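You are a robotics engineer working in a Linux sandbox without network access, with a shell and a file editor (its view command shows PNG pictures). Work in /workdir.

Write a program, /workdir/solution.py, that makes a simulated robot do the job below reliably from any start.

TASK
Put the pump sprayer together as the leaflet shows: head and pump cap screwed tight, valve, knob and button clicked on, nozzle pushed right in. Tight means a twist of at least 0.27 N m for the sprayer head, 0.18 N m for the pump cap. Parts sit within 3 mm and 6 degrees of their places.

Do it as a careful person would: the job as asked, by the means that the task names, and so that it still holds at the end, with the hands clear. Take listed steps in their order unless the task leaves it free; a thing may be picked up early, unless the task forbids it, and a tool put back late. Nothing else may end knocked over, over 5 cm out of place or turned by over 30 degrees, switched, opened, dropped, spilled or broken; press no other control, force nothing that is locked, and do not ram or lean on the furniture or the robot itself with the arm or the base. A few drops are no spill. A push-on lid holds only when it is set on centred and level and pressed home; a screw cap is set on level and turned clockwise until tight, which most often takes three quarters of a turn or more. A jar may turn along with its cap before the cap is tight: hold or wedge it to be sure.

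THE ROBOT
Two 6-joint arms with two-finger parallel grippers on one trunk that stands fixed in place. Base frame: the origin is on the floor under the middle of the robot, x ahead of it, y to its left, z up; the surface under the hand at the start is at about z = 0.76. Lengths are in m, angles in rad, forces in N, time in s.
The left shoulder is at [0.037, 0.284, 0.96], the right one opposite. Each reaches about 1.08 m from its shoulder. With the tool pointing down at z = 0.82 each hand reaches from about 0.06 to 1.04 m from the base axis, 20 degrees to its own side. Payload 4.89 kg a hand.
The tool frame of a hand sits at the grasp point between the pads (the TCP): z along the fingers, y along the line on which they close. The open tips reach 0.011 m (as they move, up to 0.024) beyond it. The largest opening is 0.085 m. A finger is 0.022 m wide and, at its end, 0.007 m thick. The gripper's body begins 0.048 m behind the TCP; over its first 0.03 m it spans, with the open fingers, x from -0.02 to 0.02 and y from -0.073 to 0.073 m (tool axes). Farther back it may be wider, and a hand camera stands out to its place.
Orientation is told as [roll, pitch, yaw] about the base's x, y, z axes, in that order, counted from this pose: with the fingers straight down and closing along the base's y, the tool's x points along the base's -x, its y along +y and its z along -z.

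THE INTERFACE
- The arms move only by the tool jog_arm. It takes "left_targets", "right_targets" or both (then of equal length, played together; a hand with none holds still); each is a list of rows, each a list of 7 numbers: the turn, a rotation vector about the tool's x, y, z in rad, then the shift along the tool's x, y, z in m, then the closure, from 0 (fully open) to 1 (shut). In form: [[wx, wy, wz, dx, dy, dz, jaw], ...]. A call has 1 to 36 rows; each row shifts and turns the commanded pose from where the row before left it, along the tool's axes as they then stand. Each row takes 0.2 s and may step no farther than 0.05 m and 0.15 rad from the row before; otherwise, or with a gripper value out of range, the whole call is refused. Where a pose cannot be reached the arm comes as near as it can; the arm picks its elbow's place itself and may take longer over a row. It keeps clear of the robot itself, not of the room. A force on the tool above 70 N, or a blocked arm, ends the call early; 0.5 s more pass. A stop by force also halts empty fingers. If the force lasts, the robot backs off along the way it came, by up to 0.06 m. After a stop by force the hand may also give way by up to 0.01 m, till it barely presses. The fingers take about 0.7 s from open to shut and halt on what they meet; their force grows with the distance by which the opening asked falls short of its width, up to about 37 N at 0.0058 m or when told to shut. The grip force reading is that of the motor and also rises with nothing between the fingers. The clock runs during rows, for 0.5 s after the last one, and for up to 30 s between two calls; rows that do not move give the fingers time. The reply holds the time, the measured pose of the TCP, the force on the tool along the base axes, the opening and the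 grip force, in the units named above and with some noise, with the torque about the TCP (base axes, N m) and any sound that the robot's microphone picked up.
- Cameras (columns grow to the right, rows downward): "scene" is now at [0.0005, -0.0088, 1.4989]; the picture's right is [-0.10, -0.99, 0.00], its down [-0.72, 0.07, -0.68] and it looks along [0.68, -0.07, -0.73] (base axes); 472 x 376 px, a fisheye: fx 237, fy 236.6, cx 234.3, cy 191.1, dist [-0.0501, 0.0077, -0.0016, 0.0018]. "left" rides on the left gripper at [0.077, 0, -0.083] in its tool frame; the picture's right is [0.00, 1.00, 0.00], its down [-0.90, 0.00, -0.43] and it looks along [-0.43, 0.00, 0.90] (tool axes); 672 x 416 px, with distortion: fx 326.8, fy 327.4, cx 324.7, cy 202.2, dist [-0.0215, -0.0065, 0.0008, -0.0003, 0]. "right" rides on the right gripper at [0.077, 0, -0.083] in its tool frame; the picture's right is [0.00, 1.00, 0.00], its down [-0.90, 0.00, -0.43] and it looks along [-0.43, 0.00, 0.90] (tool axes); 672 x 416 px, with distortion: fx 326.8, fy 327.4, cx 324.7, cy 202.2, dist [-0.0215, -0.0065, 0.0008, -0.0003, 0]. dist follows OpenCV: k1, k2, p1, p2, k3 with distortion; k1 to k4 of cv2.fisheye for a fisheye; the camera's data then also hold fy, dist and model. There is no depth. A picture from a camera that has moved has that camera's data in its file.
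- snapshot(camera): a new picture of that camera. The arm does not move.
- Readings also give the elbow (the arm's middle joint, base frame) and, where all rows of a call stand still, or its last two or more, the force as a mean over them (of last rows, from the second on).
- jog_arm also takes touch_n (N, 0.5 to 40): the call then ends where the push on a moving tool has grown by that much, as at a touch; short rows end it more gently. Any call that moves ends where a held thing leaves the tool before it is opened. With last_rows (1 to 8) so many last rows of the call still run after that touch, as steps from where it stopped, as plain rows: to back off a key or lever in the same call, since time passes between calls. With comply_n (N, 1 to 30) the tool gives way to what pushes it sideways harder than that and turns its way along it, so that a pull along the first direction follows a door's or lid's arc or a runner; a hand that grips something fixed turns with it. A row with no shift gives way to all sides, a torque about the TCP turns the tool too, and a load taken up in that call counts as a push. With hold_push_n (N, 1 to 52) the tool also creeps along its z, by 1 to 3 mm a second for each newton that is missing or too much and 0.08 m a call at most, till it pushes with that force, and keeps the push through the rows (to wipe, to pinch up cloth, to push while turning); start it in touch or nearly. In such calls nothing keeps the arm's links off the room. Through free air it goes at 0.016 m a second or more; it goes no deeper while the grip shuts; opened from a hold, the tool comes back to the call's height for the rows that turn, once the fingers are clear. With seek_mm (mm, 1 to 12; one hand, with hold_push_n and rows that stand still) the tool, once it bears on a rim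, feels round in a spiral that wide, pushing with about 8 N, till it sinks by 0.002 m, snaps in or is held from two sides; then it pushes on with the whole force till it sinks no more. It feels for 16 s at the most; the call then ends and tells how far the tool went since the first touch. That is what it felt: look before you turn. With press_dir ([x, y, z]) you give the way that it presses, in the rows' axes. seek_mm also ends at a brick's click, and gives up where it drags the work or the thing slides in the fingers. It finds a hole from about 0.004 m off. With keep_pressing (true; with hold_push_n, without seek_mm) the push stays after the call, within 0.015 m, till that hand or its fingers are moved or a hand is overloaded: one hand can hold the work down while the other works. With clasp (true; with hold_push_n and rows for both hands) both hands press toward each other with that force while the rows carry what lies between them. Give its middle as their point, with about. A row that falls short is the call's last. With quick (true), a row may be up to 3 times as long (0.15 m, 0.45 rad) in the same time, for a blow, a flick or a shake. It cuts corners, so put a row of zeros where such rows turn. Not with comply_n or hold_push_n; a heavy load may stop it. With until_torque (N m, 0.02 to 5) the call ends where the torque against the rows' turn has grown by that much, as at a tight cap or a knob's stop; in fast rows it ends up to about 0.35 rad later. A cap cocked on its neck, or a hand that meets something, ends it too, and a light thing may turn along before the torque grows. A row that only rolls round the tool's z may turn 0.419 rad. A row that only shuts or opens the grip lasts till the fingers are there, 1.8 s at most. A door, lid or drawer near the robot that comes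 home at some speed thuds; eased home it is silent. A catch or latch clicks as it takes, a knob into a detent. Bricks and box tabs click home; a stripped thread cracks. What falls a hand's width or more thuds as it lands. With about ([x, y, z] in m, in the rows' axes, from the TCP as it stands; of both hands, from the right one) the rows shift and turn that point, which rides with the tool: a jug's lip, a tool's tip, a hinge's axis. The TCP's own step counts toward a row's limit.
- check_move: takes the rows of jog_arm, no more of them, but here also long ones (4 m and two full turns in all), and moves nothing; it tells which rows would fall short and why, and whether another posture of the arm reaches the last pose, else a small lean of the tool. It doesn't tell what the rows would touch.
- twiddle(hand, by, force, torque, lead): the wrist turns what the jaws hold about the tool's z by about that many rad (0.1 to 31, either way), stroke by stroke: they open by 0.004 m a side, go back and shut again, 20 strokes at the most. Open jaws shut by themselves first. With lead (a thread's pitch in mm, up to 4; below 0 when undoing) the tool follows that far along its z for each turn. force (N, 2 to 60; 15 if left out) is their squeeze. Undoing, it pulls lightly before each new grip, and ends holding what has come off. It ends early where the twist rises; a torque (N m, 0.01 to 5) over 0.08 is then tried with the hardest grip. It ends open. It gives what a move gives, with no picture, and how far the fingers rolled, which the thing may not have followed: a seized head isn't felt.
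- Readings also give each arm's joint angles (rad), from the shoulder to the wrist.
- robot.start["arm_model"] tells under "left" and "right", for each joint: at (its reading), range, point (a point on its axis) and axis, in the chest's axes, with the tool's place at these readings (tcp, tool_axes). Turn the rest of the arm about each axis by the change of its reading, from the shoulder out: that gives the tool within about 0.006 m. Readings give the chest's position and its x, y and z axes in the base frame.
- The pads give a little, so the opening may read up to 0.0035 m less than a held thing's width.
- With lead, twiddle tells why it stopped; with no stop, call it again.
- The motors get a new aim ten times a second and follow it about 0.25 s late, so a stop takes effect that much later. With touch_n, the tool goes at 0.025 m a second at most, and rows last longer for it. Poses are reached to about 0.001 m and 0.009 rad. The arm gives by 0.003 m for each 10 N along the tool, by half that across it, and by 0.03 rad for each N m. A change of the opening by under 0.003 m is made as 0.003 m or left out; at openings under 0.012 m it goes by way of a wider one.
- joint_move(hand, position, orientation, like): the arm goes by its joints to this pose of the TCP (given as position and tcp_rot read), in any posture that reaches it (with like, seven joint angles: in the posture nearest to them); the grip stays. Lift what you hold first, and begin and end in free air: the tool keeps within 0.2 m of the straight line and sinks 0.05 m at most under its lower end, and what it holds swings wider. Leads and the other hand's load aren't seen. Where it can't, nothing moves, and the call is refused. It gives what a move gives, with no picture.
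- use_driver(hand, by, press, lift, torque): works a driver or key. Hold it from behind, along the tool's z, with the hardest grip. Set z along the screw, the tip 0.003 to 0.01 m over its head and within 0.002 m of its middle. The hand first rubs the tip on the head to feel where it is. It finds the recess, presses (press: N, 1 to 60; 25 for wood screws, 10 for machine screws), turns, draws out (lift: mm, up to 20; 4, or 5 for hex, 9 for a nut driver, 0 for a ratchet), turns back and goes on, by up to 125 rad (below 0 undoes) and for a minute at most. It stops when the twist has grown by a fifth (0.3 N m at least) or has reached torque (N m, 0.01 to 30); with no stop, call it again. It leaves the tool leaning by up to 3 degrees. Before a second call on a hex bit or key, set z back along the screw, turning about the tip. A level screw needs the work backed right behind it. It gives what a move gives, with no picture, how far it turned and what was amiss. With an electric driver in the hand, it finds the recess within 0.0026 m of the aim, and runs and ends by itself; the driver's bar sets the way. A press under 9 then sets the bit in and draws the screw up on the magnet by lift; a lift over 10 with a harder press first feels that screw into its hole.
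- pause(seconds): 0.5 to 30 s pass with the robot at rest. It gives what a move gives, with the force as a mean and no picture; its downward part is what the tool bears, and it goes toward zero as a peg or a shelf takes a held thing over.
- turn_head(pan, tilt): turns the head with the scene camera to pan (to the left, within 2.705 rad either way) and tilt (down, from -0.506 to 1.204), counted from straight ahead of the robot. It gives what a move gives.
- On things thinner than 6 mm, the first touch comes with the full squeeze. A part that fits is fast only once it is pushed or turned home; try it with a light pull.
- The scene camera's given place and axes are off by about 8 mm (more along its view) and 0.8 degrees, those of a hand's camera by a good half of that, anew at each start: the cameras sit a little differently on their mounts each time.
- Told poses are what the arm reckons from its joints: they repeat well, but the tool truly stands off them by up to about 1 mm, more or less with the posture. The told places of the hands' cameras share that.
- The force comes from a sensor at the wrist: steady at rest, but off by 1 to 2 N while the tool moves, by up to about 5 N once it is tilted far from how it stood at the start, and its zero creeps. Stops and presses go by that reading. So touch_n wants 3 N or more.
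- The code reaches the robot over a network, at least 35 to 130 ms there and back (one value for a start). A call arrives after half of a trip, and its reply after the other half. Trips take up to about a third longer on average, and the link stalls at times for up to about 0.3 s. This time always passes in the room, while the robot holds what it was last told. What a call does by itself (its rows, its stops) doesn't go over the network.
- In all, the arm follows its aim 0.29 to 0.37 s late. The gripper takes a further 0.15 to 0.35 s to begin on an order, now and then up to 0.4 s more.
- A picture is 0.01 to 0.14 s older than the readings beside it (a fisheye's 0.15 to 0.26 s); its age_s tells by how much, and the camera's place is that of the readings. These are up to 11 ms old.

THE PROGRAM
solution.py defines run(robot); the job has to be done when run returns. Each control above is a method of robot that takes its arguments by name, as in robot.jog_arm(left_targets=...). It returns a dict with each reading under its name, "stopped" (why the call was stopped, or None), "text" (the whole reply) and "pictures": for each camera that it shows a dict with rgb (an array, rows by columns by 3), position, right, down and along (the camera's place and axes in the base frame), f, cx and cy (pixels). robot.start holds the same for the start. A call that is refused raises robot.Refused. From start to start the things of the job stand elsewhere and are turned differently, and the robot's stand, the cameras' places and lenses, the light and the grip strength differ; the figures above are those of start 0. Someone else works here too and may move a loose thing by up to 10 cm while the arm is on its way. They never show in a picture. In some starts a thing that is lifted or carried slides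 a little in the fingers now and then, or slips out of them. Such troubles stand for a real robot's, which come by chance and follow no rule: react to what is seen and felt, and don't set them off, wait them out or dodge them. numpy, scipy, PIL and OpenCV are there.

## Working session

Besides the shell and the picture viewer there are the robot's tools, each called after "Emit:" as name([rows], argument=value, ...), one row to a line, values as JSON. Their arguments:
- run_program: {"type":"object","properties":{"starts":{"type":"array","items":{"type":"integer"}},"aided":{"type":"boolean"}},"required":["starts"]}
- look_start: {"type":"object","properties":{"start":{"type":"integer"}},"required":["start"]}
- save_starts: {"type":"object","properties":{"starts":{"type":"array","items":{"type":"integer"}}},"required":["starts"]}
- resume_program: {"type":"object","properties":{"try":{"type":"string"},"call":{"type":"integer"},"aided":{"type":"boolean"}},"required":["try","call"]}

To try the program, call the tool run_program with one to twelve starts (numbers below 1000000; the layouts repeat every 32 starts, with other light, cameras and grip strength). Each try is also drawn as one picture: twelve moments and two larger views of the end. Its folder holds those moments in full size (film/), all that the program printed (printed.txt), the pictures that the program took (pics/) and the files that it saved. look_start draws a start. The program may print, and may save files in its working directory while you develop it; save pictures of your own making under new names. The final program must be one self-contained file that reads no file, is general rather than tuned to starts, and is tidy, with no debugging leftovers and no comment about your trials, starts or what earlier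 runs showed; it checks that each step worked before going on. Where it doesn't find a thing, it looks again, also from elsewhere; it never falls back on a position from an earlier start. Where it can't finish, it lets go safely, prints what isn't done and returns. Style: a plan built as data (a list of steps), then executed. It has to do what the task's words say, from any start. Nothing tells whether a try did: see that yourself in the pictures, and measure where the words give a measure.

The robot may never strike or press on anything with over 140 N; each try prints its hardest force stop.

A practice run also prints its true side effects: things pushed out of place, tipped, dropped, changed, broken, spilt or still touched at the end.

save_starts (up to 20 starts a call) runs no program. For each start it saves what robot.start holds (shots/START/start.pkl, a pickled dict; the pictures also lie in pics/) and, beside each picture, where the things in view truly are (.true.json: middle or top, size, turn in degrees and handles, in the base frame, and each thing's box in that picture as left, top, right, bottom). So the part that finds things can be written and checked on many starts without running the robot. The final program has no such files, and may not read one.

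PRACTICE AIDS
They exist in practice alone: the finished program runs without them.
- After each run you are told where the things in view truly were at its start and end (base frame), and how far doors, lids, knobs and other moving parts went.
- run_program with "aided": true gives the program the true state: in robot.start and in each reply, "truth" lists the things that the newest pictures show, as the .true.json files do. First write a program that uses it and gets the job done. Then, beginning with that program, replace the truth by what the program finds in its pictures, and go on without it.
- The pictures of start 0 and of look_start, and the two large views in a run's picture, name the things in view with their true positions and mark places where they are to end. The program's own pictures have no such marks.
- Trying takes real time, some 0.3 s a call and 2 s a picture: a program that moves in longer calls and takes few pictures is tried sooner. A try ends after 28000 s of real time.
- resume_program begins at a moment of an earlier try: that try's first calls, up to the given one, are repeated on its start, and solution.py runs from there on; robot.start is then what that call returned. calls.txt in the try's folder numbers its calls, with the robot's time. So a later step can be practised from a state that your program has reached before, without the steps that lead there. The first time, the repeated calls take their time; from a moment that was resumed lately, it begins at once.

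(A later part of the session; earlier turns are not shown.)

```bash
cd /workdir; cat src/c_view.py src/d_arm.py
```

```text
from b_models import *


# ---------------------------------------------------------------- pictures

@dataclass
class Body:
    """A thing and where it is: in the base frame, or in the tool frame of the hand that holds it."""
    shape: Shape
    pose: np.ndarray
    colour: str = None
    hand: str = None

    def seen(self, view):
        """Its pose in the base frame when the picture was taken."""
        return view.tools[self.hand] @ self.pose if self.hand else self.pose


@dataclass
class Camera:
    """What has been learnt of a hand's camera: how it sits on its mount, and how it shows the board's colour."""
    mount: np.ndarray = field(default_factory=lambda: np.zeros(6))
    board_tint: np.ndarray = None


class View:
    """A picture of a hand's camera, with the robot's state at that time."""

    def __init__(self, picture, hand, camera, tools, robot_solids):
        self.hand, self.camera, self.tools, self.robot_solids = hand, camera, tools, robot_solids
        self.rgb = picture['rgb'].astype(np.float32)
        self.focal = np.array([picture['f'], picture['fy']])
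        self.middle = np.array([picture['cx'], picture['cy']])
        self.dist = np.asarray(picture['dist'], float)
        axes = np.column_stack([picture[k] for k in ('right', 'down', 'along')])
        self.told = frame(Rotation.from_matrix(axes).as_matrix(), picture['position'])
        self.offset = np.zeros(3)
        self.maps = {}

    @property
    def pose(self):
        return shifted(self.told @ nudged(np.eye(4), self.camera.mount), self.offset)

    def pixels(self, points):
        """Where points, given in the camera's axes, lie in the picture."""
        k1, k2, p1, p2, k3 = self.dist
        x, y = np.clip(points[:, :2] / np.maximum(points[:, 2:], 1e-4), -1.6, 1.6).T
        r = x * x + y * y
        radial = 1 + r * (k1 + r * (k2 + r * k3))
        bent = np.c_[x * radial + 2 * p1 * x * y + p2 * (r + 2 * x * x),
                     y * radial + p1 * (r + 2 * y * y) + 2 * p2 * x * y]
        return bent * self.focal + self.middle

    def project(self, points):
        points = np.asarray(points)
        return self.pixels(apply(inverse(self.pose), points.reshape(-1, 3))).reshape(*points.shape[:-1], 2)

    def covers(self, pixels, margin=0):
        return np.all((pixels > margin) & (pixels < np.array(self.rgb.shape[1::-1]) - 1 - margin), axis=-1)

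    def hiders(self, bodies):
        """All that may stand between the camera and a thing."""
        return Shape(self.robot_solids + [solid for body in bodies for solid in body.shape.at(body.seen(self))])

    def sees(self, points, hiders, short=2 * MM):
        eye = self.pose[:3, 3]
        free = hiders.cast(eye, unit(points - eye)) > np.linalg.norm(points - eye, axis=1) - short
        return free & self.covers(self.project(points), 3)

    def tint(self):
        """For each pixel: the logarithms of red over green, of blue over green, and of the brightness."""
        if 'tint' not in self.maps:
            r, g, b = np.moveaxis(np.log(cv2.GaussianBlur(self.rgb, (0, 0), 0.8) + 6), 2, 0)
            self.maps['tint'] = np.dstack([r - g, b - g, (r + g + b) / 3])
        return self.maps['tint']

    def likeness(self, colour):
        """For each pixel, from 0 to 1, how much it looks like that colour."""
        if colour not in self.maps:
            margins = COLOURS[colour](*np.moveaxis(self.tint() - self.camera.board_tint, 2, 0))
            self.maps[colour] = np.clip(0.5 + np.min(margins, axis=0), 0, 1).astype(np.float32)
        return self.maps[colour]


# Each colour's bounds on the tint, counted from the board's: all are positive where it shows.
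COLOURS = {}


def sample(image, pixels):
    flat = pixels.reshape(len(pixels), -1, 2).astype(np.float32)
    values = cv2.remap(image, flat[..., 0], flat[..., 1], cv2.INTER_LINEAR, borderMode=cv2.BORDER_REPLICATE)
    return values.reshape(pixels.shape[:-1] + image.shape[2:])


# ---------------------------------------------------------------- fitting shapes to the edges in pictures

def outline(view, body, hiders):
    """The visible points of a body's outline: in its own frame, in the picture, and their outward normals there."""
    shape, pose, camera = body.shape, body.seen(view), view.pose
    to_camera, eye = inverse(camera) @ pose, apply(inverse(pose), camera[:3, 3])
    spacing = 4 * MM if shape.bound.max() > 0.04 and np.linalg.norm(eye) > 0.25 else 1.5 * MM
    index, spots, tangents = (np.concatenate(a) for a in zip(shape.creases(spacing), shape.limbs(eye, spacing)))
    points = shape.surface(index, spots)
    depth = np.linalg.norm(points - eye, axis=1)
    rays = (points - eye) / depth[:, None]
    across = np.cross(rays, shape.outer(index, tangents))
    keep = view.covers(view.pixels(apply(to_camera, points)), 5) & (np.linalg.norm(across, axis=1) > 0.25)
    keep[keep] = shape.cast(eye, rays[keep], 0.12 * MM) > depth[keep] - 0.2 * MM
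    index, points, depth, rays, across = (a[keep] for a in (index, points, depth, rays, unit(across) / view.focal[0]))
    plus, minus = (shape.cast(eye, unit(rays + s * across)) > depth + 12 * MM for s in (0.6, -0.6))
    across[minus] *= -1
    inner = shape.marked[index]
    keep = (plus != minus) | inner
    for s in (-3, 0, 3):
        beside = unit(rays[keep] + s * across[keep]) @ pose[:3, :3].T
        keep[keep] = hiders.cast(camera[:3, 3], beside, 0.3 * MM) > depth[keep] - MM
    points, rays, across = points[keep], rays[keep], across[keep] * depth[keep, None]
    pixels = view.pixels(apply(to_camera, points))
    along = unit(view.pixels(apply(to_camera, points + np.cross(rays, across))) - pixels)
    normals = np.c_[-along[:, 1], along[:, 0]]
    normals *= np.sign(np.sum(normals * (view.pixels(apply(to_camera, points + across)) - pixels), 1))[:, None]
    return points, pixels, normals, inner[keep]


def find_edges(view, colour, pixels, normals, inner, reach):
    """How far along its normal each point's edge lies in the picture, and how sure that is (0 to 1)."""
    steps = np.arange(-reach - 3, reach + 3.01, 0.5)
    line = pixels[:, None] + steps[:, None] * normals[:, None]
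    along = np.c_[-normals[:, 1], normals[:, 0]][:, None]
    profile = sum(sample(view.rgb, line + s * along) for s in (-1, 0, 1)) / 3
    slope = np.linalg.norm(profile[:, 7:-3] - profile[:, 3:-7], axis=2)
    sure = np.clip((slope - 4) / 25, 0, 1)
    if colour:
        like = sample(view.likeness(colour), line)
        sure *= np.where(inner[:, None], 0.7, np.clip(0.25 + 1.5 * (like[:, :-10] - like[:, 10:]), 0.02, 1))
    steps, rows = steps[5:-5], np.arange(len(pixels))
    worth, expected = sure * slope ** 0.3, np.zeros(len(pixels))
    if reach > 4:
        shifts = np.array(list(itertools.product(np.arange(-reach, reach + 1), repeat=2)))
        shifts = shifts[np.linalg.norm(shifts, axis=1) <= reach]
        votes = worth[rows, np.round((shifts @ normals.T - steps[0]) * 2).astype(int)].sum(1)
        expected = normals @ shifts[np.argmax(votes * (1 - 0.1 * np.linalg.norm(shifts, axis=1) / reach))]
    peaks = (slope[:, 1:-1] >= slope[:, :-2]) & (slope[:, 1:-1] > slope[:, 2:])
    worth = peaks * worth[:, 1:-1] * np.exp(-0.5 * ((steps[1:-1] - expected[:, None]) / (1 + 0.3 * reach)) ** 2)
    best = worth.argmax(1) + 1
    before, top, after = (slope[rows, best + k] for k in (-1, 0, 1))
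    offsets = steps[best] + 0.25 * (before - after) / np.minimum(before - 2 * top + after, -1e-6)
    return np.clip(offsets, -reach - 1, reach + 1), sure[rows, best] * (worth.max(1) > 0)


@dataclass
class Match:
    """How well a body fits the pictures: the number of outline points in view, and the share that lie on edges."""
    count: int = 0
    hits: float = 0.0

    @property
    def share(self):
        return self.hits / (self.count + 5)


def fit(views, free, others, reaches, slack=0.1 * MM, calibrate=False):
    """Move the free bodies until their outlines lie on the pictures' edges, and tell how well each does.

    `free` lists (body, spread): how far it may be off, as three turns and three shifts or as their covariance.
    Each picture may stand off its told place by about `slack`; with `calibrate` the cameras' mounts are fitted too.
    """
    bodies = [body for body, _ in free]
    cameras = list({view.hand: view.camera for view in views}.items()) if calibrate else []
    first_view, first_mount = 6 * len(free), 6 * len(free) + 3 * len(views)
    spreads = [s for _, s in free] + [[slack] * 3] * len(views) + [[0.008] * 3 + [0.005] * 3] * len(cameras)
    prior = np.linalg.inv(block_diag(*[s if np.ndim(s) == 2 else np.diag(np.square(s)) for s in spreads]))
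    starts = [body.pose for body in bodies]
    for reach in reaches:
        slopes, offsets, weights, owners = [], [], [], []
        for (v, view), (b, body) in itertools.product(enumerate(views), enumerate(bodies)):
            riding = body.hand == view.hand
            kept, view.offset = view.offset, view.offset * (not riding)
            hiders = view.hiders([other for other in (*bodies, *others) if other is not body])
            points, pixels, normals, inner = outline(view, body, hiders)
            camera, view.offset = view.pose, kept
            if len(points) < 6:
                continue
            offset, sure = find_edges(view, body.colour, pixels, normals, inner, reach)
            local = apply(inverse(camera) @ body.seen(view), points)
            pull = np.column_stack([np.sum((view.pixels(local + 1e-5 * axis) - pixels) * normals, 1) * 1e5
                                    for axis in (X, Y, Z)])
            outer = pull @ camera[:3, :3].T
            own = outer @ view.tools[body.hand][:3, :3] if body.hand else outer
            slope = np.zeros((len(points), len(prior)))
            slope[:, 6 * b:6 * b + 6] = np.c_[np.cross(points @ body.pose[:3, :3].T, own), own]
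            slope[:, first_view + 3 * v:first_view + 3 * v + 3] = -outer * (not riding)
            for c, (hand, _) in enumerate(cameras):
                if hand == view.hand:
                    slope[:, first_mount + 6 * c:first_mount + 6 * c + 6] = -np.c_[np.cross(local, pull), pull]
            slopes.append(slope), offsets.append(offset), weights.append(sure), owners.append(np.full(len(sure), b))
        if not slopes:
            return [Match() for _ in bodies]
        slope, offset, sure, owner = (np.concatenate(a) for a in (slopes, offsets, weights, owners))
        state = np.concatenate([difference(body.pose, start) for body, start in zip(bodies, starts)]
                               + [view.offset for view in views] + [camera.mount for _, camera in cameras])
        step = np.zeros(len(prior))
        for scale in np.geomspace(1.5 * reach, max(0.9, 0.3 * reach), 6):
            weight = sure / (1 + ((offset - slope @ step) / scale) ** 2) ** 2
            step = np.linalg.solve((slope.T * weight) @ slope + prior, (slope.T * weight) @ offset - prior @ state)
        for b, body in enumerate(bodies):
            body.pose = nudged(body.pose, step[6 * b:6 * b + 6])
        for v, view in enumerate(views):
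            view.offset = view.offset + step[first_view + 3 * v:first_view + 3 * v + 3]
        for c, (_, camera) in enumerate(cameras):
            camera.mount = camera.mount + step[first_mount + 6 * c:first_mount + 6 * c + 6]
    hits = np.minimum(1, 2.5 * sure) * np.exp(-0.5 * ((offset - slope @ step) / 0.9) ** 2)
    return [Match(int(np.sum(owner == b)), float(hits[owner == b].sum())) for b in range(len(bodies))]
from c_view import *


# ---------------------------------------------------------------- the arms

DOWN = np.diag([-1.0, 1.0, -1.0])  # the tool's axes with the fingers straight down


class Trouble(Exception):
    """Something did not go as planned."""


def level(yaw=0.0, pitch=0.0):
    """The tool's axes, turned from straight down: a pitch below zero lifts the fingers toward the yaw."""
    return turn(Z * yaw) @ turn(Y * pitch) @ DOWN


class Arm:
    """An arm's geometry, with the elbow up and the wrist the way round in which it starts."""

    def __init__(self, model, chest):
        points, across = np.array(model['point']) + chest, np.array(model['axis'][1])
        tcp, along = np.array(model['tcp']) + chest, np.array(model['tool_axes'][2])
        self.base, self.limits = points[0], np.array(model['range'])
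        self.hand_length = (tcp - points[5]) @ along
        joints = np.array([points[1], points[3], points[5], tcp - self.hand_length * along]) - self.base
        self.offsets = joints @ across
        self.lengths = np.linalg.norm(np.diff(joints - np.outer(self.offsets, across), axis=0), axis=1)

    def posture(self, tools):
        """For each tool pose: its (heading, pitch, roll, spin), how far the joints are from their limits, the links."""
        upper, fore, link_length = self.lengths
        wrist = tools[:, :3, 3] - self.hand_length * tools[:, :3, 2]
        x, y, z = (wrist - self.base).T
        heading = np.arctan2(y, x) - np.arcsin(np.clip(self.offsets[3] / np.hypot(x, y), -1, 1))
        out, across = (np.c_[np.cos(heading + a), np.sin(heading + a), 0 * z] for a in (0, QUARTER))
        own = np.einsum('nji,njk->nik', np.stack([out, across, 0 * out + Z], 2), tools[:, :3, :3]) @ DOWN
        pitch, roll = np.arctan2(own[:, 0, 2], own[:, 2, 2]), np.arcsin(np.clip(-own[:, 1, 2], -1, 1))
        spin = np.arctan2(own[:, 1, 0], own[:, 1, 1])
        knuckle = wrist - link_length * (np.cos(pitch)[:, None] * out - np.sin(pitch)[:, None] * Z)
        radius, height = np.sum((knuckle - self.base) * out, 1), (knuckle - self.base)[:, 2]
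        span = np.hypot(radius, height)
        bend = np.arccos(np.clip((span ** 2 - upper ** 2 - fore ** 2) / (2 * upper * fore), -1, 1))
        lean = np.arctan2(radius, height) - np.arctan2(fore * np.sin(bend), upper + fore * np.cos(bend))
        spare = np.min([np.minimum(angle - low, high - angle) for angle, (low, high) in (
            (heading, (-1.7, 1.7)), (lean, self.limits[1]), (bend, (0.3, self.limits[3, 1])),
            (lean + bend - pitch, self.limits[4]), (roll, (-1.3, 1.3)), (spin, self.limits[6]))], axis=0)
        elbow = self.base + upper * (np.sin(lean)[:, None] * out + np.cos(lean)[:, None] * Z)
        inner, outer = self.offsets[0] * across, (self.offsets[1] - self.offsets[3]) * across
        links = np.stack([
            (self.base + inner, elbow + inner), (elbow + inner, elbow + outer + self.offsets[3] * across),
            (elbow + self.offsets[1] * across, knuckle + outer), (knuckle + outer, knuckle + 0.02 * across),
            (knuckle, wrist), (wrist - 0.02 * tools[:, :3, 2], wrist + 0.06 * tools[:, :3, 2])])
        return np.c_[heading, pitch, roll, spin], spare, links.transpose(2, 0, 1, 3)

    LINK_RADII = (0.06, 0.06, 0.047, 0.044, 0.044, 0.044)

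    def between(self, start, end, step=0.012):
        """Tool poses on a straight line, turning so that the wrist's joints move evenly."""
        angles = self.posture(np.array([start, end]))[0]
        length = max(np.linalg.norm(end[:3, 3] - start[:3, 3]), 0.18 * np.linalg.norm(angles[1] - angles[0]))
        return self.blend(start, end, np.linspace(0, 1, 2 + int(length / step)))

    def blend(self, start, end, shares):
        angles = self.posture(np.array([start, end]))[0]
        angles = angles[0] + shares[:, None] * (angles[1] - angles[0])
        tools = np.tile(np.eye(4), (len(shares), 1, 1))
        tools[:, :3, :3] = (Rotation.from_euler('z', angles[:, :1])
                            * Rotation.from_euler('YXZ', angles[:, 1:])).as_matrix() @ DOWN
        tools[:, :3, 3] = start[:3, 3] + shares[:, None] * (end[:3, 3] - start[:3, 3])
        return tools

    def solids(self, tool, gap):
        """The arm and its hand, as something to be hidden by or to keep clear of."""
        found = [solid for shape in gripper(round(gap / MM)) for solid in shape.at(tool)]
        for (start, end), radius in zip(self.posture(tool[None])[2][0], self.LINK_RADII):
            way = unit(end - start) * radius * 0.8
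            found += beam(start - way, end + way, radius)
        return found


class Space:
    """Where one arm may go: it knows the obstacles, the other arm and what the hand carries."""

    def __init__(self, arm, solids, other_solids, gap, load=np.zeros((0, 3))):
        self.arm, self.things, self.other = arm, Shape(solids), Shape(other_solids)
        points, berth = hand_points(round(gap / MM))
        self.points, self.berth = np.vstack([points, load]), np.r_[berth, np.zeros(len(load))]

    def room(self, tools, most=0.02):
        """For each tool pose, the clearance that is left (below zero where it collides or cannot be reached)."""
        _, spare, links = self.arm.posture(tools)
        left = np.full(len(tools), -1.0)
        shares = np.linspace(0, 1, 7)[:, None]
        radii = np.repeat(self.arm.LINK_RADII, len(shares))
        for chunk in np.array_split(np.nonzero(spare > 0.04)[0], 1 + len(tools) // 16):
            if len(chunk):
                hand = (self.points @ tools[chunk, :3, :3].transpose(0, 2, 1) + tools[chunk, None, :3, 3]).reshape(-1, 3)
                limbs = (links[chunk, :, :1] + shares * (links[chunk, :, 1:] - links[chunk, :, :1])).reshape(-1, 3)
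                left[chunk] = np.min([
                    (shape.distance(points, most + np.max(berth)).reshape(len(chunk), -1) - berth).min(1)
                    for shape, points, berth in ((self.things, hand, self.berth), (self.things, limbs, radii + 0.01),
                                                 (self.other, hand, 0.02), (self.other, limbs, radii + 0.025))], axis=0)
        return left

    def passes(self, start, end, margin):
        """Whether the straight way keeps the margin, or near its ends as much as they have."""
        tools = self.arm.between(start, end)
        spin = self.arm.posture(tools)[0][:, 3]
        if np.abs(np.diff(spin)).max() > 1:
            return False
        room = self.room(tools)
        steps = np.arange(len(tools)) * 1.5 * MM - MM
        need = np.minimum(margin, np.minimum(room[0] + steps, room[-1] + steps[::-1]))
        return bool(np.all(room >= np.maximum(need, -0.05)))

    def route(self, start, end, margin=0.015):
        """Way points from start to end: straight if that is free, else over or round the obstacles."""
        if self.passes(start, end, margin):
            return [end]
        low = max(start[2, 3], end[2, 3])
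        for height, back in sorted(itertools.product((0, 0.04, 0.09, 0.15, 0.22, 0.3), (0, 0.08, 0.16, 0.26)), key=sum):
            top = [shifted(pose, (-back, 0, low + height - pose[2, 3])) for pose in (start, end)]
            half = self.arm.blend(*top, np.array([0.5]))[0]
            for stops in ([half], top, [top[0], frame(start[:3, :3], half[:3, 3]), half, top[1]]):
                if (self.room(np.array(stops)).min() > min(margin, 0.005)
                        and all(self.passes(a, b, margin) for a, b in zip([start] + stops, stops + [end]))):
                    return stops + [end]
        return None


class Robot:
    """The robot's controls in terms of tool poses, with its latest readings."""

    def __init__(self, link):
        self.link, self.reading = link, link.start
        chest = np.array(link.start['chest position'])
        self.arms = {hand: Arm(link.start['arm_model'][hand], chest) for hand in HANDS}
        self.cameras = {hand: Camera() for hand in HANDS}
        self.aims = {hand: self.tool(hand) for hand in HANDS}
        self.closures = dict.fromkeys(HANDS, 0.0)

    def tool(self, hand):
        axes = Rotation.from_euler('xyz', self.reading[hand + '_tcp_rot']).as_matrix() @ DOWN
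        return frame(axes, self.reading[hand + '_position'])

    def gap(self, hand):
        return float(np.clip(self.reading[hand + '_finger_gap'], 0, FULL_GAP))

    def force(self, hand):
        return np.array(self.reading[hand + '_ft_force'])

    def torque(self, hand):
        return np.array(self.reading[hand + '_ft_torque'])

    def solids(self, hand):
        return self.arms[hand].solids(self.tool(hand), self.gap(hand))

    def picture(self, hand):
        picture = self.link.snapshot(camera=hand)['pictures'][hand]
        return View(picture, hand, self.cameras[hand], {h: self.tool(h) for h in HANDS},
                    self.solids('left') + self.solids('right'))

    def follow(self, hand, poses, **options):
        """Lead the tool through the poses, one row each. Tells why it was stopped, if it was."""
        for first in range(0, len(poses), 36):
            rows, aim = [], self.aims[hand]
            for pose in poses[first:first + 36]:
                step, aim = inverse(aim) @ pose, pose
                rows.append([*np.round(np.r_[turn_of(step[:3, :3]), step[:3, 3]], 7).tolist(), self.closures[hand]])
            self.reading = self.link.jog_arm(**{hand + '_targets': rows}, **options)
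            miss = difference(self.tool(hand), aim)
            arrived = np.linalg.norm(miss[3:]) < 1.5 * MM and np.linalg.norm(miss[:3]) < 0.015
            plain = arrived and not self.reading['stopped'] and 'hold_push_n' not in options
            self.aims[hand] = nudged(aim, 0.25 * miss) if plain else self.tool(hand)
            if self.reading['stopped']:
                return self.reading['stopped']
        return None

    def glide(self, hand, stops, speed=0.2, **options):
        """Go through the way points on straight lines, easing into each."""
        arm, poses, start = self.arms[hand], [], self.aims[hand]
        for end in stops:
            fine = arm.between(start, end, 0.004)
            turns = Rotation.from_matrix(fine[:-1, :3, :3].transpose(0, 2, 1) @ fine[1:, :3, :3]).magnitude()
            rows = max(np.linalg.norm(end[:3, 3] - start[:3, 3]) / (0.2 * speed), turns.max() * len(turns) / 0.135)
            ramp = np.minimum(1, np.minimum(*(np.arange(1, math.ceil(rows) + 2)[::s] / 2 for s in (1, -1))))
            poses += list(arm.blend(start, end, np.cumsum(ramp) / ramp.sum())) + [end]
            start = end
        return self.follow(hand, poses, **options)

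    def open_to(self, hand, gap):
        """Set the fingers' opening; at zero they shut with their whole force."""
        self.closures[hand] = float(np.clip(1 - gap / FULL_GAP, 0, 1))
        self.follow(hand, [self.aims[hand]] * 2)
```

```bash
cd /workdir; cat src/e_bench.py dev/rec.py dev/flip.py dev/mont.py dev/tab.py; python dev/tab.py | head -80
```

```text
from d_arm import *


# ---------------------------------------------------------------- the bench

SIDE = {'left': 1, 'right': -1}
OTHER = {'left': 'right', 'right': 'left'}

# Survey pictures of each hand: (x, y) looked at on its half of the board, distance, tilt of the view, its bearing.
SURVEY = (((0, 0.22), 0.36, 0.0, 0.0), ((0.02, 0.14), 0.33, 0.75, 0.0), ((0, 0.16), 0.33, 0.45, -1.5),
          ((0.03, 0.2), 0.36, 0.2, 2.6), ((0, 0.2), 0.34, 0.2, 1.3))


def viewpoint(target, distance, tilt, bearing):
    """The tool pose whose camera sees the target clear of the fingers, `tilt` off the vertical, toward `bearing`."""
    axes = level(bearing, 0.3 - tilt)
    way = turn(Z * bearing) @ (X * math.sin(tilt) - Z * math.cos(tilt))
    return frame(axes, target - distance * way - axes @ CAMERA[:3, 3])


def find_board(views):
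    """The board's pose, roughly: where a rectangle of its size is most surely greener than what is round it."""
    cell, half = 4 * MM, np.array([0.125, 0.38])
    grid = np.stack(np.meshgrid(np.arange(0.25, 1.15, cell), np.arange(-0.8, 0.8, cell), [BOARD_HEIGHT],
                                indexing='ij'), -1)[:, :, 0]
    found = []
    for yaw in np.radians(np.arange(-12, 13, 2)):
        points, steps = (grid - grid.mean((0, 1))) @ turn(Z * yaw).T + grid.mean((0, 1)), 0
        for view in views:
            pixels = view.project(points)
            red = np.where(view.covers(pixels), sample(view.tint(), pixels)[..., 0], np.nan)
            steps = steps + np.nan_to_num(np.clip([np.roll(red, -2, k) - np.roll(red, 2, k) for k in (0, 1)], -0.2, 0.2))
        n = np.round(half / cell).astype(int)
        long, short = cv2.blur(steps[0], (2 * n[1], 1)), cv2.blur(steps[1], (1, 2 * n[0]))
        score = (np.roll(long, -n[0], 0) - np.roll(long, n[0], 0) + np.roll(short, -n[1], 1) - np.roll(short, n[1], 1))
        found.append((score.max(), frame(turn(Z * yaw), points[np.unravel_index(score.argmax(), score.shape)])))
    return max(found, key=lambda pair: pair[0])


class Bench:
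    """What is known of the bench and the things on it, and the moves that keep clear of them."""

    def __init__(self, robot):
        self.robot, self.bodies, self.views = robot, {}, []

    def obstacles(self, without=()):
        """The solids of all that is not in a hand."""
        if 'board' not in self.bodies:
            return box((300, 1500), (-900, 900), (700, 940)) + box((850, 1500), (-900, 900), (940, 1040))
        board = self.bodies['board'].pose
        solids = GROUND.at(board) + ROOM.at(board)
        for name, body in self.bodies.items():
            if name not in without and not body.hand:
                solids += (EASEL if name == 'leaflet' else body.shape).at(body.pose)
        return solids

    def space(self, hand, gap=None, without=(), load=None, alone=False):
        """The free space of an arm; `alone` takes the other arm to be parked."""
        robot, other = self.robot, OTHER[hand]
        held = [body for body in self.bodies.values() if body.hand == hand]
        if load is None:
            load = np.vstack([apply(body.pose, body.shape.skin(5 * MM)) for body in held] + [np.zeros((0, 3))])
        other_solids = robot.arms[other].solids(self.parking(other), FULL_GAP) if alone else robot.solids(other)
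        other_solids += [solid for body in self.bodies.values() if body.hand == other and not alone
                         for solid in body.shape.at(robot.tool(other) @ body.pose)]
        return Space(robot.arms[hand], self.obstacles(without), other_solids,
                     robot.gap(hand) if gap is None else gap, load)

    @staticmethod
    def parking(hand):
        return frame(level(), (0.38, 0.42 * SIDE[hand], 1.12))

    def park(self, hand):
        if np.linalg.norm(difference(self.robot.tool(hand), self.parking(hand))) > 0.02:
            self.travel(hand, self.parking(hand))

    def travel(self, hand, goal, speed=0.2):
        """Go to a pose through free air, parking the other arm if it is in the way."""
        stops = self.space(hand).route(self.robot.aims[hand], goal)
        if stops is None and goal[1, 3] != self.parking(hand)[1, 3]:
            self.park(OTHER[hand])
            stops = self.space(hand).route(self.robot.aims[hand], goal)
        if stops is None:
            raise Trouble(f'no free way for the {hand} arm')
        stopped = self.robot.glide(hand, stops, speed)
        if stopped or np.linalg.norm(difference(self.robot.tool(hand), goal)[3:]) > 5 * MM:
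            raise Trouble(f'the {hand} arm did not arrive: {stopped}')

    def look_from(self, hand, goals):
        """A picture from the first of these poses that is free, or None."""
        goals = np.array(goals)
        for goal in goals[self.space(hand, alone=True).room(goals) > 0.012]:
            self.travel(hand, goal)
            return self.robot.picture(hand)
        return None

    def survey(self):
        """Find the board and the tank, and learn how the cameras sit and how they show colours."""
        views = [self.look_from(hand, [frame(level(), (0.56, 0.24 * SIDE[hand], 1.17))]) for hand in HANDS]
        score, pose = find_board(views)
        board = self.bodies['board'] = Body(BOARD, pose)
        tank = self.bodies['tank'] = Body(TANK, pose @ TANK_PLACE)
        self.bodies['leaflet'] = Body(LEAFLET, pose @ place(125, -360, -8))
        for hand in HANDS:
            self.park(OTHER[hand])
            for (x, y), distance, tilt, bearing in SURVEY:
                target = apply(pose, (x, y * SIDE[hand], 0))
                views.append(self.look_from(hand, [
                    viewpoint(target, distance + more, tilt * less, bearing * SIDE[hand] * less)
                    for less in (1, 0.8, 0.6) for more in (0, 0.03, 0.06)]))
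        self.views = [view for view in views if view]
        return score
"""Recording wrapper for development."""
import pickle,time,sys,numpy as np
np.set_printoptions(precision=2,suppress=True,linewidth=200)
class Rec:
    def __init__(s,link,verbose=False):
        s._l=link; s.start=link.start; s.Refused=link.Refused; s.n=0; s.verbose=verbose; s.f=open('rec.pkl','wb'); pickle.dump(('start',{},link.start),s.f); s.last=link.start
    def __getattr__(s,name):
        if name.startswith('_'): raise AttributeError(name)
        def call(**k):
            r=getattr(s._l,name)(**k); s.n+=1; s.last=r
            pickle.dump((name,k,r),s.f); s.f.flush()
            return r
        return call
def load(path):
    out=[]
    with open(path,'rb') as f:
        while True:
            try: out.append(pickle.load(f))
            except EOFError: return out
class Replay:
    class Refused(Exception): pass
        s.log=load(path); s.start=s.log[0][2]; s.n=0; s.last=s.start
    def __getattr__(s,name):
        if name.startswith('_'): raise AttributeError(name)
        def call(**k):
            s.n+=1
            if s.n>=len(s.log): raise EOFError('end of record')
            assert s.log[s.n][0]==name,(s.n,name,s.log[s.n][0])
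            s.last=s.log[s.n][2]; return s.last
        return call
import sys,cv2,numpy as np
out,cols,sc=sys.argv[1],int(sys.argv[2]),float(sys.argv[3])
ims=[cv2.resize(cv2.imread(f)[::-1,::-1],None,fx=sc,fy=sc,interpolation=cv2.INTER_CUBIC) for f in sys.argv[4:]]
while len(ims)%cols: ims.append(ims[0]*0)
cv2.imwrite(out,np.vstack([np.hstack(ims[i:i+cols]) for i in range(0,len(ims),cols)]))
import sys,cv2,numpy as np
def mont(files,out,cols,scale=1.0,crop=None):
    ims=[]
    for f in files:
        im=cv2.imread(f)
        if crop: im=im[crop[1]:crop[3],crop[0]:crop[2]]
        im=cv2.resize(im,None,fx=scale,fy=scale,interpolation=cv2.INTER_CUBIC if scale>1 else cv2.INTER_AREA)
        ims.append(im)
    h=max(i.shape[0] for i in ims);w=max(i.shape[1] for i in ims)
    rows=(len(ims)+cols-1)//cols
    M=np.zeros((rows*h,cols*w,3),np.uint8)
    for k,i in enumerate(ims):
        M[k//cols*h:k//cols*h+i.shape[0],k%cols*w:k%cols*w+i.shape[1]]=i
    cv2.imwrite(out,M)
if __name__=='__main__':
    out,cols,scale=sys.argv[1],int(sys.argv[2]),float(sys.argv[3])
    a=sys.argv[4:];crop=None
    if a[0].startswith('crop='): crop=[int(x) for x in a[0][5:].split(',')];a=a[1:]
    mont(a,out,cols,scale,crop)
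import json,glob,pickle,os
S=sorted(int(x) for x in os.listdir('shots'))
T={}
for s in S:
    th={}
    for f in glob.glob(f'shots/{s}/pics/*.true.json'):
        for t in json.load(open(f))['things']: th[t['name']]=t
    T[s]=th
for s in S:
    if s<21: continue
    th=T[s]
    if 'sprayer board' in th: b=th['sprayer board']['centre']
    elif 'piston rod' in th: b=[th['piston rod']['centre'][0]-.06,th['piston rod']['centre'][1]-.31,0]
    else: print(s,th); continue
    o=f"{s:2d} B{b[0]:.3f},{b[1]:+.3f}"
    for n in ['pump barrel','sprayer head','pump cap','pump knob','relief valve','thumb button']:
        t=th.get(n)
        if t: o+=f"|{n.split()[1][:3]} {1000*(t['centre'][0]-b[0]):.0f},{1000*(t['centre'][1]-b[1]):.0f} {t['yaw']:.0f}/{t['tilt']}"
    print(o)
names=sorted({n for s in S for n in T[s]})
for n in names:
    print(n,{(tuple(T[s][n]['size']),T[s][n]['centre'][2]) for s in S if n in T[s]})
for n in ['piston rod','spray nozzle','sprayer tank']:
    print(n,{(round(1000*(T[s][n]['centre'][0]-T[s]['sprayer board']['centre'][0])),round(1000*(T[s][n]['centre'][1]-T[s]['sprayer board']['centre'][1])),T[s][n]['yaw'],T[s][n]['tilt']) for s in S if n in T[s] and 'sprayer board' in T[s]})
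print([(s,T[s]['sprayer leaflet']['centre'][:2],T[s]['sprayer leaflet']['yaw']) for s in S if 'sprayer leaflet' in T[s]])
21 B0.785,-0.100|bar -78,-33 -163/88|hea 75,-325 -85/91|cap -26,-217 -108/0|kno -67,-328 85/0|val 14,104 -123/90|but -9,186 47/0
22 B0.635,+0.000|bar -35,113 87/88|hea 33,-300 -78/90|cap -71,-173 -99/0|kno -68,-331 -25/0|val -101,139 -27/90|but 6,217 -124/0
23 B0.735,+0.050|bar -83,55 103/88|hea 15,-193 -86/90|cap -78,-153 -176/0|kno -118,-282 93/0|val -80,150 -69/90|but -23,171 83/0
24 B0.735,-0.050|bar 124,273 167/93|hea 32,-300 115/90|cap -60,-55 -2/0|kno -86,-273 -78/0|val -4,102 175/90|but -23,187 76/0
25 B0.635,-0.050|bar -47,60 136/88|hea -20,-258 -78/90|cap -112,-172 39/0|kno -114,-261 177/0|val -105,156 -17/90|but -122,200 -66/0
26 B0.735,+0.050|bar -107,68 8/88|hea 78,-260 33/97|cap -131,-129 38/19|kno -123,-243 47/0|val 66,99 49/90|but -86,195 106/0
27 B0.735,+0.050|bar -96,322 -47/91|hea 65,-113 -21/95|cap -118,-79 -30/0|kno -79,-172 -122/0|val 35,134 -105/90|but -12,203 180/0
28 B0.735,+0.000|bar -122,80 63/87|hea 32,-155 -152/90|cap -83,-121 65/0|kno -78,-194 75/0|val -18,170 -85/90|but -83,222 -45/0
29 B0.635,-0.100|bar -44,357 49/88|hea 41,-313 169/90|cap -15,-160 33/0|kno -93,-217 -176/0|val -24,116 -154/90|but 1,230 59/0
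30 B0.685,+0.000|bar 33,359 79/88|hea 94,-301 104/90|cap 57,-135 -51/0|kno -17,-324 20/0|val -39,115 51/90|but 10,234 -143/0
31 B0.635,-0.050|bar -92,-2 -103/93|hea 16,-339 169/90|cap -31,-145 107/0|kno -118,-185 158/0|val -91,112 -59/90|but -13,187 102/0
32 B0.635,-0.050|bar 16,375 88/88|hea 72,-331 -78/93|cap -89,-184 132/0|kno -119,-307 -155/0|val -69,125 -17/90|but -111,179 -136/0
33 B0.635,+0.100|bar 68,-121 -49/88|hea 84,-293 -115/90|cap -4,-116 57/0|kno -23,-307 150/0|val 31,142 83/90|but 33,268 -58/0
64 B0.635,-0.050|bar 16,375 88/88|hea 72,-331 -78/93|cap -89,-184 132/0|kno -119,-307 -155/0|val -69,125 -17/90|but -111,179 -136/0
65 B0.635,+0.100|bar 68,-121 -49/88|hea 84,-293 -115/90|cap -4,-116 57/0|kno -23,-307 150/0|val 30,142 83/90|but 33,268 -58/0
piston rod {((0.019, 0.019, 0.135), 0.835)}
pump barrel {((0.032, 0.03, 0.18), 0.784), ((0.032, 0.03, 0.18), 0.781), ((0.032, 0.03, 0.18), 0.785), ((0.032, 0.03, 0.18), 0.78)}
pump cap {((0.043, 0.043, 0.024), 0.778), ((0.043, 0.043, 0.024), 0.78)}
pump knob {((0.042, 0.042, 0.03), 0.777), ((0.042, 0.042, 0.03), 0.783)}
relief valve {((0.016, 0.016, 0.021), 0.776)}
spray nozzle {((0.016, 0.016, 0.065), 0.786)}
sprayer board {((0.76, 0.25, 0.113), 0.816)}
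sprayer head {((0.136, 0.059, 0.094), 0.815), ((0.136, 0.059, 0.094), 0.793), ((0.136, 0.059, 0.094), 0.795), ((0.136, 0.059, 0.094), 0.79), ((0.136, 0.059, 0.094), 0.794)}
sprayer leaflet {((0.42, 0.193, 0.265), 0.893)}
sprayer tank {((0.104, 0.104, 0.145), 0.84)}
thumb button {((0.019, 0.019, 0.015), 0.771), ((0.019, 0.019, 0.015), 0.775), ((0.019, 0.019, 0.015), 0.769)}
piston rod {(60, 310, -90.0, 0)}
spray nozzle {(-51, 282, 180.0, 90), (-52, 283, -180.0, 90), (-52, 282, -180.0, 90)}
sprayer tank {(45, 0, -90.0, 0)}
[(3, [0.88, -0.413], -93.0), (4, [0.962, -0.367], -94.0), (7, [0.919, -0.363], -93.0), (9, [1.015, -0.365], -88.0), (11, [0.886, -0.417], -93.0), (15, [0.859, -0.411], -89.0), (16, [0.872, -0.401], -91.0), (17, [1.04, -0.318], -91.0), (19, [0.928, -0.409], -85.0), (22, [0.893, -0.353], -90.0), (29, [0.889, -0.46], -92.0), (32, [0.937, -0.413], -93.0), (33, [0.913, -0.249], -89.0), (64, [0.937, -0.413], -93.0)]
```

View /workdir/start0/pics/000_scene.png

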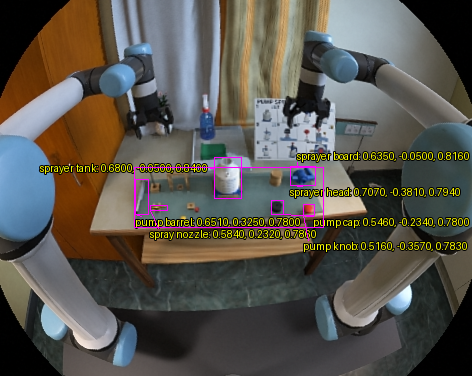

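Emit:
run_program(starts=[32,43], aided=true)

```text
start 32: the program ran to its end; ended at 49 s after 26 calls; force stops 0; side effects: none; picture: runs/009_start32/film.png
truly, at the start (base frame, m): pump barrel middle [0.651, 0.325, 0.78], turned 88.0 degrees; piston rod middle [0.695, 0.26, 0.835], turned -90.0 degrees; spray nozzle middle [0.584, 0.232, 0.786], turned 180.0 degrees; relief valve middle [0.566, 0.075, 0.776], turned -17.0 degrees; sprayer head middle [0.707, -0.381, 0.794], turned -78.0 degrees; pump cap middle [0.546, -0.234, 0.78], turned 132.0 degrees; pump knob middle [0.516, -0.357, 0.783], turned -155.0 degrees; thumb button middle [0.524, 0.129, 0.775], turned -136.0 degrees; sprayer tank middle [0.68, -0.05, 0.84], turned -90.0 degrees; sprayer leaflet middle [0.937, -0.413, 0.893], turned -93.0 degrees; sprayer board middle [0.635, -0.05, 0.816], turned -90.0 degrees
truly, at the end (base frame, m): pump barrel middle [0.651, 0.325, 0.78], turned 88.0 degrees; piston rod middle [0.695, 0.26, 0.835], turned -90.0 degrees; spray nozzle middle [0.584, 0.232, 0.786], turned 180.0 degrees; relief valve middle [0.566, 0.075, 0.776], turned -17.0 degrees; sprayer head middle [0.707, -0.381, 0.794], turned -78.0 degrees; pump cap middle [0.546, -0.234, 0.78], turned 132.0 degrees; pump knob middle [0.516, -0.357, 0.783], turned -155.0 degrees; thumb button middle [0.524, 0.129, 0.775], turned -136.0 degrees; sprayer tank middle [0.68, -0.05, 0.84], turned -90.0 degrees; sprayer board middle [0.635, -0.05, 0.816], turned -90.0 degrees; sprayer leaflet middle [0.937, -0.413, 0.893], turned -93.0 degrees
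0.71 [634. -60. 768.] 0.0 12 cpu 0.775245821

start 43: the program ran to its end; ended at 50 s after 26 calls; force stops 0; side effects: none; picture: runs/009_start43/film.png
truly, at the start (base frame, m): pump barrel middle [0.693, 0.165, 0.781], turned 105.0 degrees; piston rod middle [0.645, 0.26, 0.835], turned -90.0 degrees; spray nozzle middle [0.534, 0.232, 0.786], turned 180.0 degrees; relief valve middle [0.585, 0.116, 0.776], turned 61.0 degrees; sprayer head middle [0.676, -0.356, 0.794], turned 86.0 degrees; pump cap middle [0.513, -0.247, 0.78], turned 5.0 degrees; pump knob middle [0.588, -0.344, 0.783], turned -68.0 degrees; thumb button middle [0.582, 0.203, 0.775], turned -78.0 degrees; sprayer leaflet middle [0.886, -0.417, 0.893], turned -93.0 degrees; sprayer tank middle [0.63, -0.05, 0.84], turned -90.0 degrees; sprayer board middle [0.585, -0.05, 0.816], turned -90.0 degrees
truly, at the end (base frame, m): pump barrel middle [0.693, 0.165, 0.781], turned 105.0 degrees; piston rod middle [0.645, 0.26, 0.835], turned -90.0 degrees; spray nozzle middle [0.534, 0.232, 0.786], turned 180.0 degrees; relief valve middle [0.585, 0.116, 0.776], turned 61.0 degrees; sprayer head middle [0.676, -0.356, 0.794], turned 86.0 degrees; pump cap middle [0.513, -0.247, 0.78], turned 5.0 degrees; pump knob middle [0.588, -0.344, 0.783], turned -68.0 degrees; thumb button middle [0.582, 0.203, 0.775], turned -78.0 degrees; sprayer tank middle [0.63, -0.05, 0.84], turned -90.0 degrees; sprayer board middle [0.585, -0.05, 0.816], turned -90.0 degrees; sprayer leaflet middle [0.886, -0.417, 0.893], turned -93.0 degrees
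0.78 [579.68 -52.16 768.  ] 0.03490658503988659 12 cpu 0.736070754
```

```bash
cd /workdir; ls runs/009_start43 runs/009_start43/pics | head -60; cat runs/009_start43/calls.txt | cut -c1-200; python dev/flip.py /tmp/m.png 3 0.75 runs/009_start43/pics/*left.png runs/009_start43/pics/*right.png
```

```text
runs/009_start43:
calls.txt
film
film.png
pics
printed.txt
rec.pkl
solution.py
survey.pkl

runs/009_start43/pics:
000_left.json
000_left.png
000_right.json
000_right.png
000_scene.json
000_scene.png
002_left.json
002_left.png
004_right.json
004_right.png
008_left.json
008_left.png
010_left.json
010_left.png
013_left.json
013_left.png
016_left.json
016_left.png
018_left.json
018_left.png
022_right.json
022_right.png
025_right.json
025_right.png
027_right.json
027_right.png
030_right.json
030_right.png
032_right.json
032_right.png
1 1.8 s jog_arm
2 1.9 s snapshot
3 4.1 s jog_arm
4 4.2 s snapshot
5 7.1 s jog_arm
6 9.2 s jog_arm
7 9.3 s snapshot
8 11.7 s jog_arm
9 11.9 s snapshot
10 15.7 s jog_arm
11 15.8 s snapshot
12 23.2 s jog_arm
13 23.3 s snapshot
14 26.5 s jog_arm
15 26.6 s snapshot
16 29.8 s jog_arm
17 32.6 s jog_arm
18 32.7 s snapshot
19 35.1 s jog_arm
20 35.2 s snapshot
21 39.0 s jog_arm
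22 39.1 s snapshot
23 46.5 s jog_arm
24 46.6 s snapshot
25 49.8 s jog_arm
26 49.9 s snapshot
```

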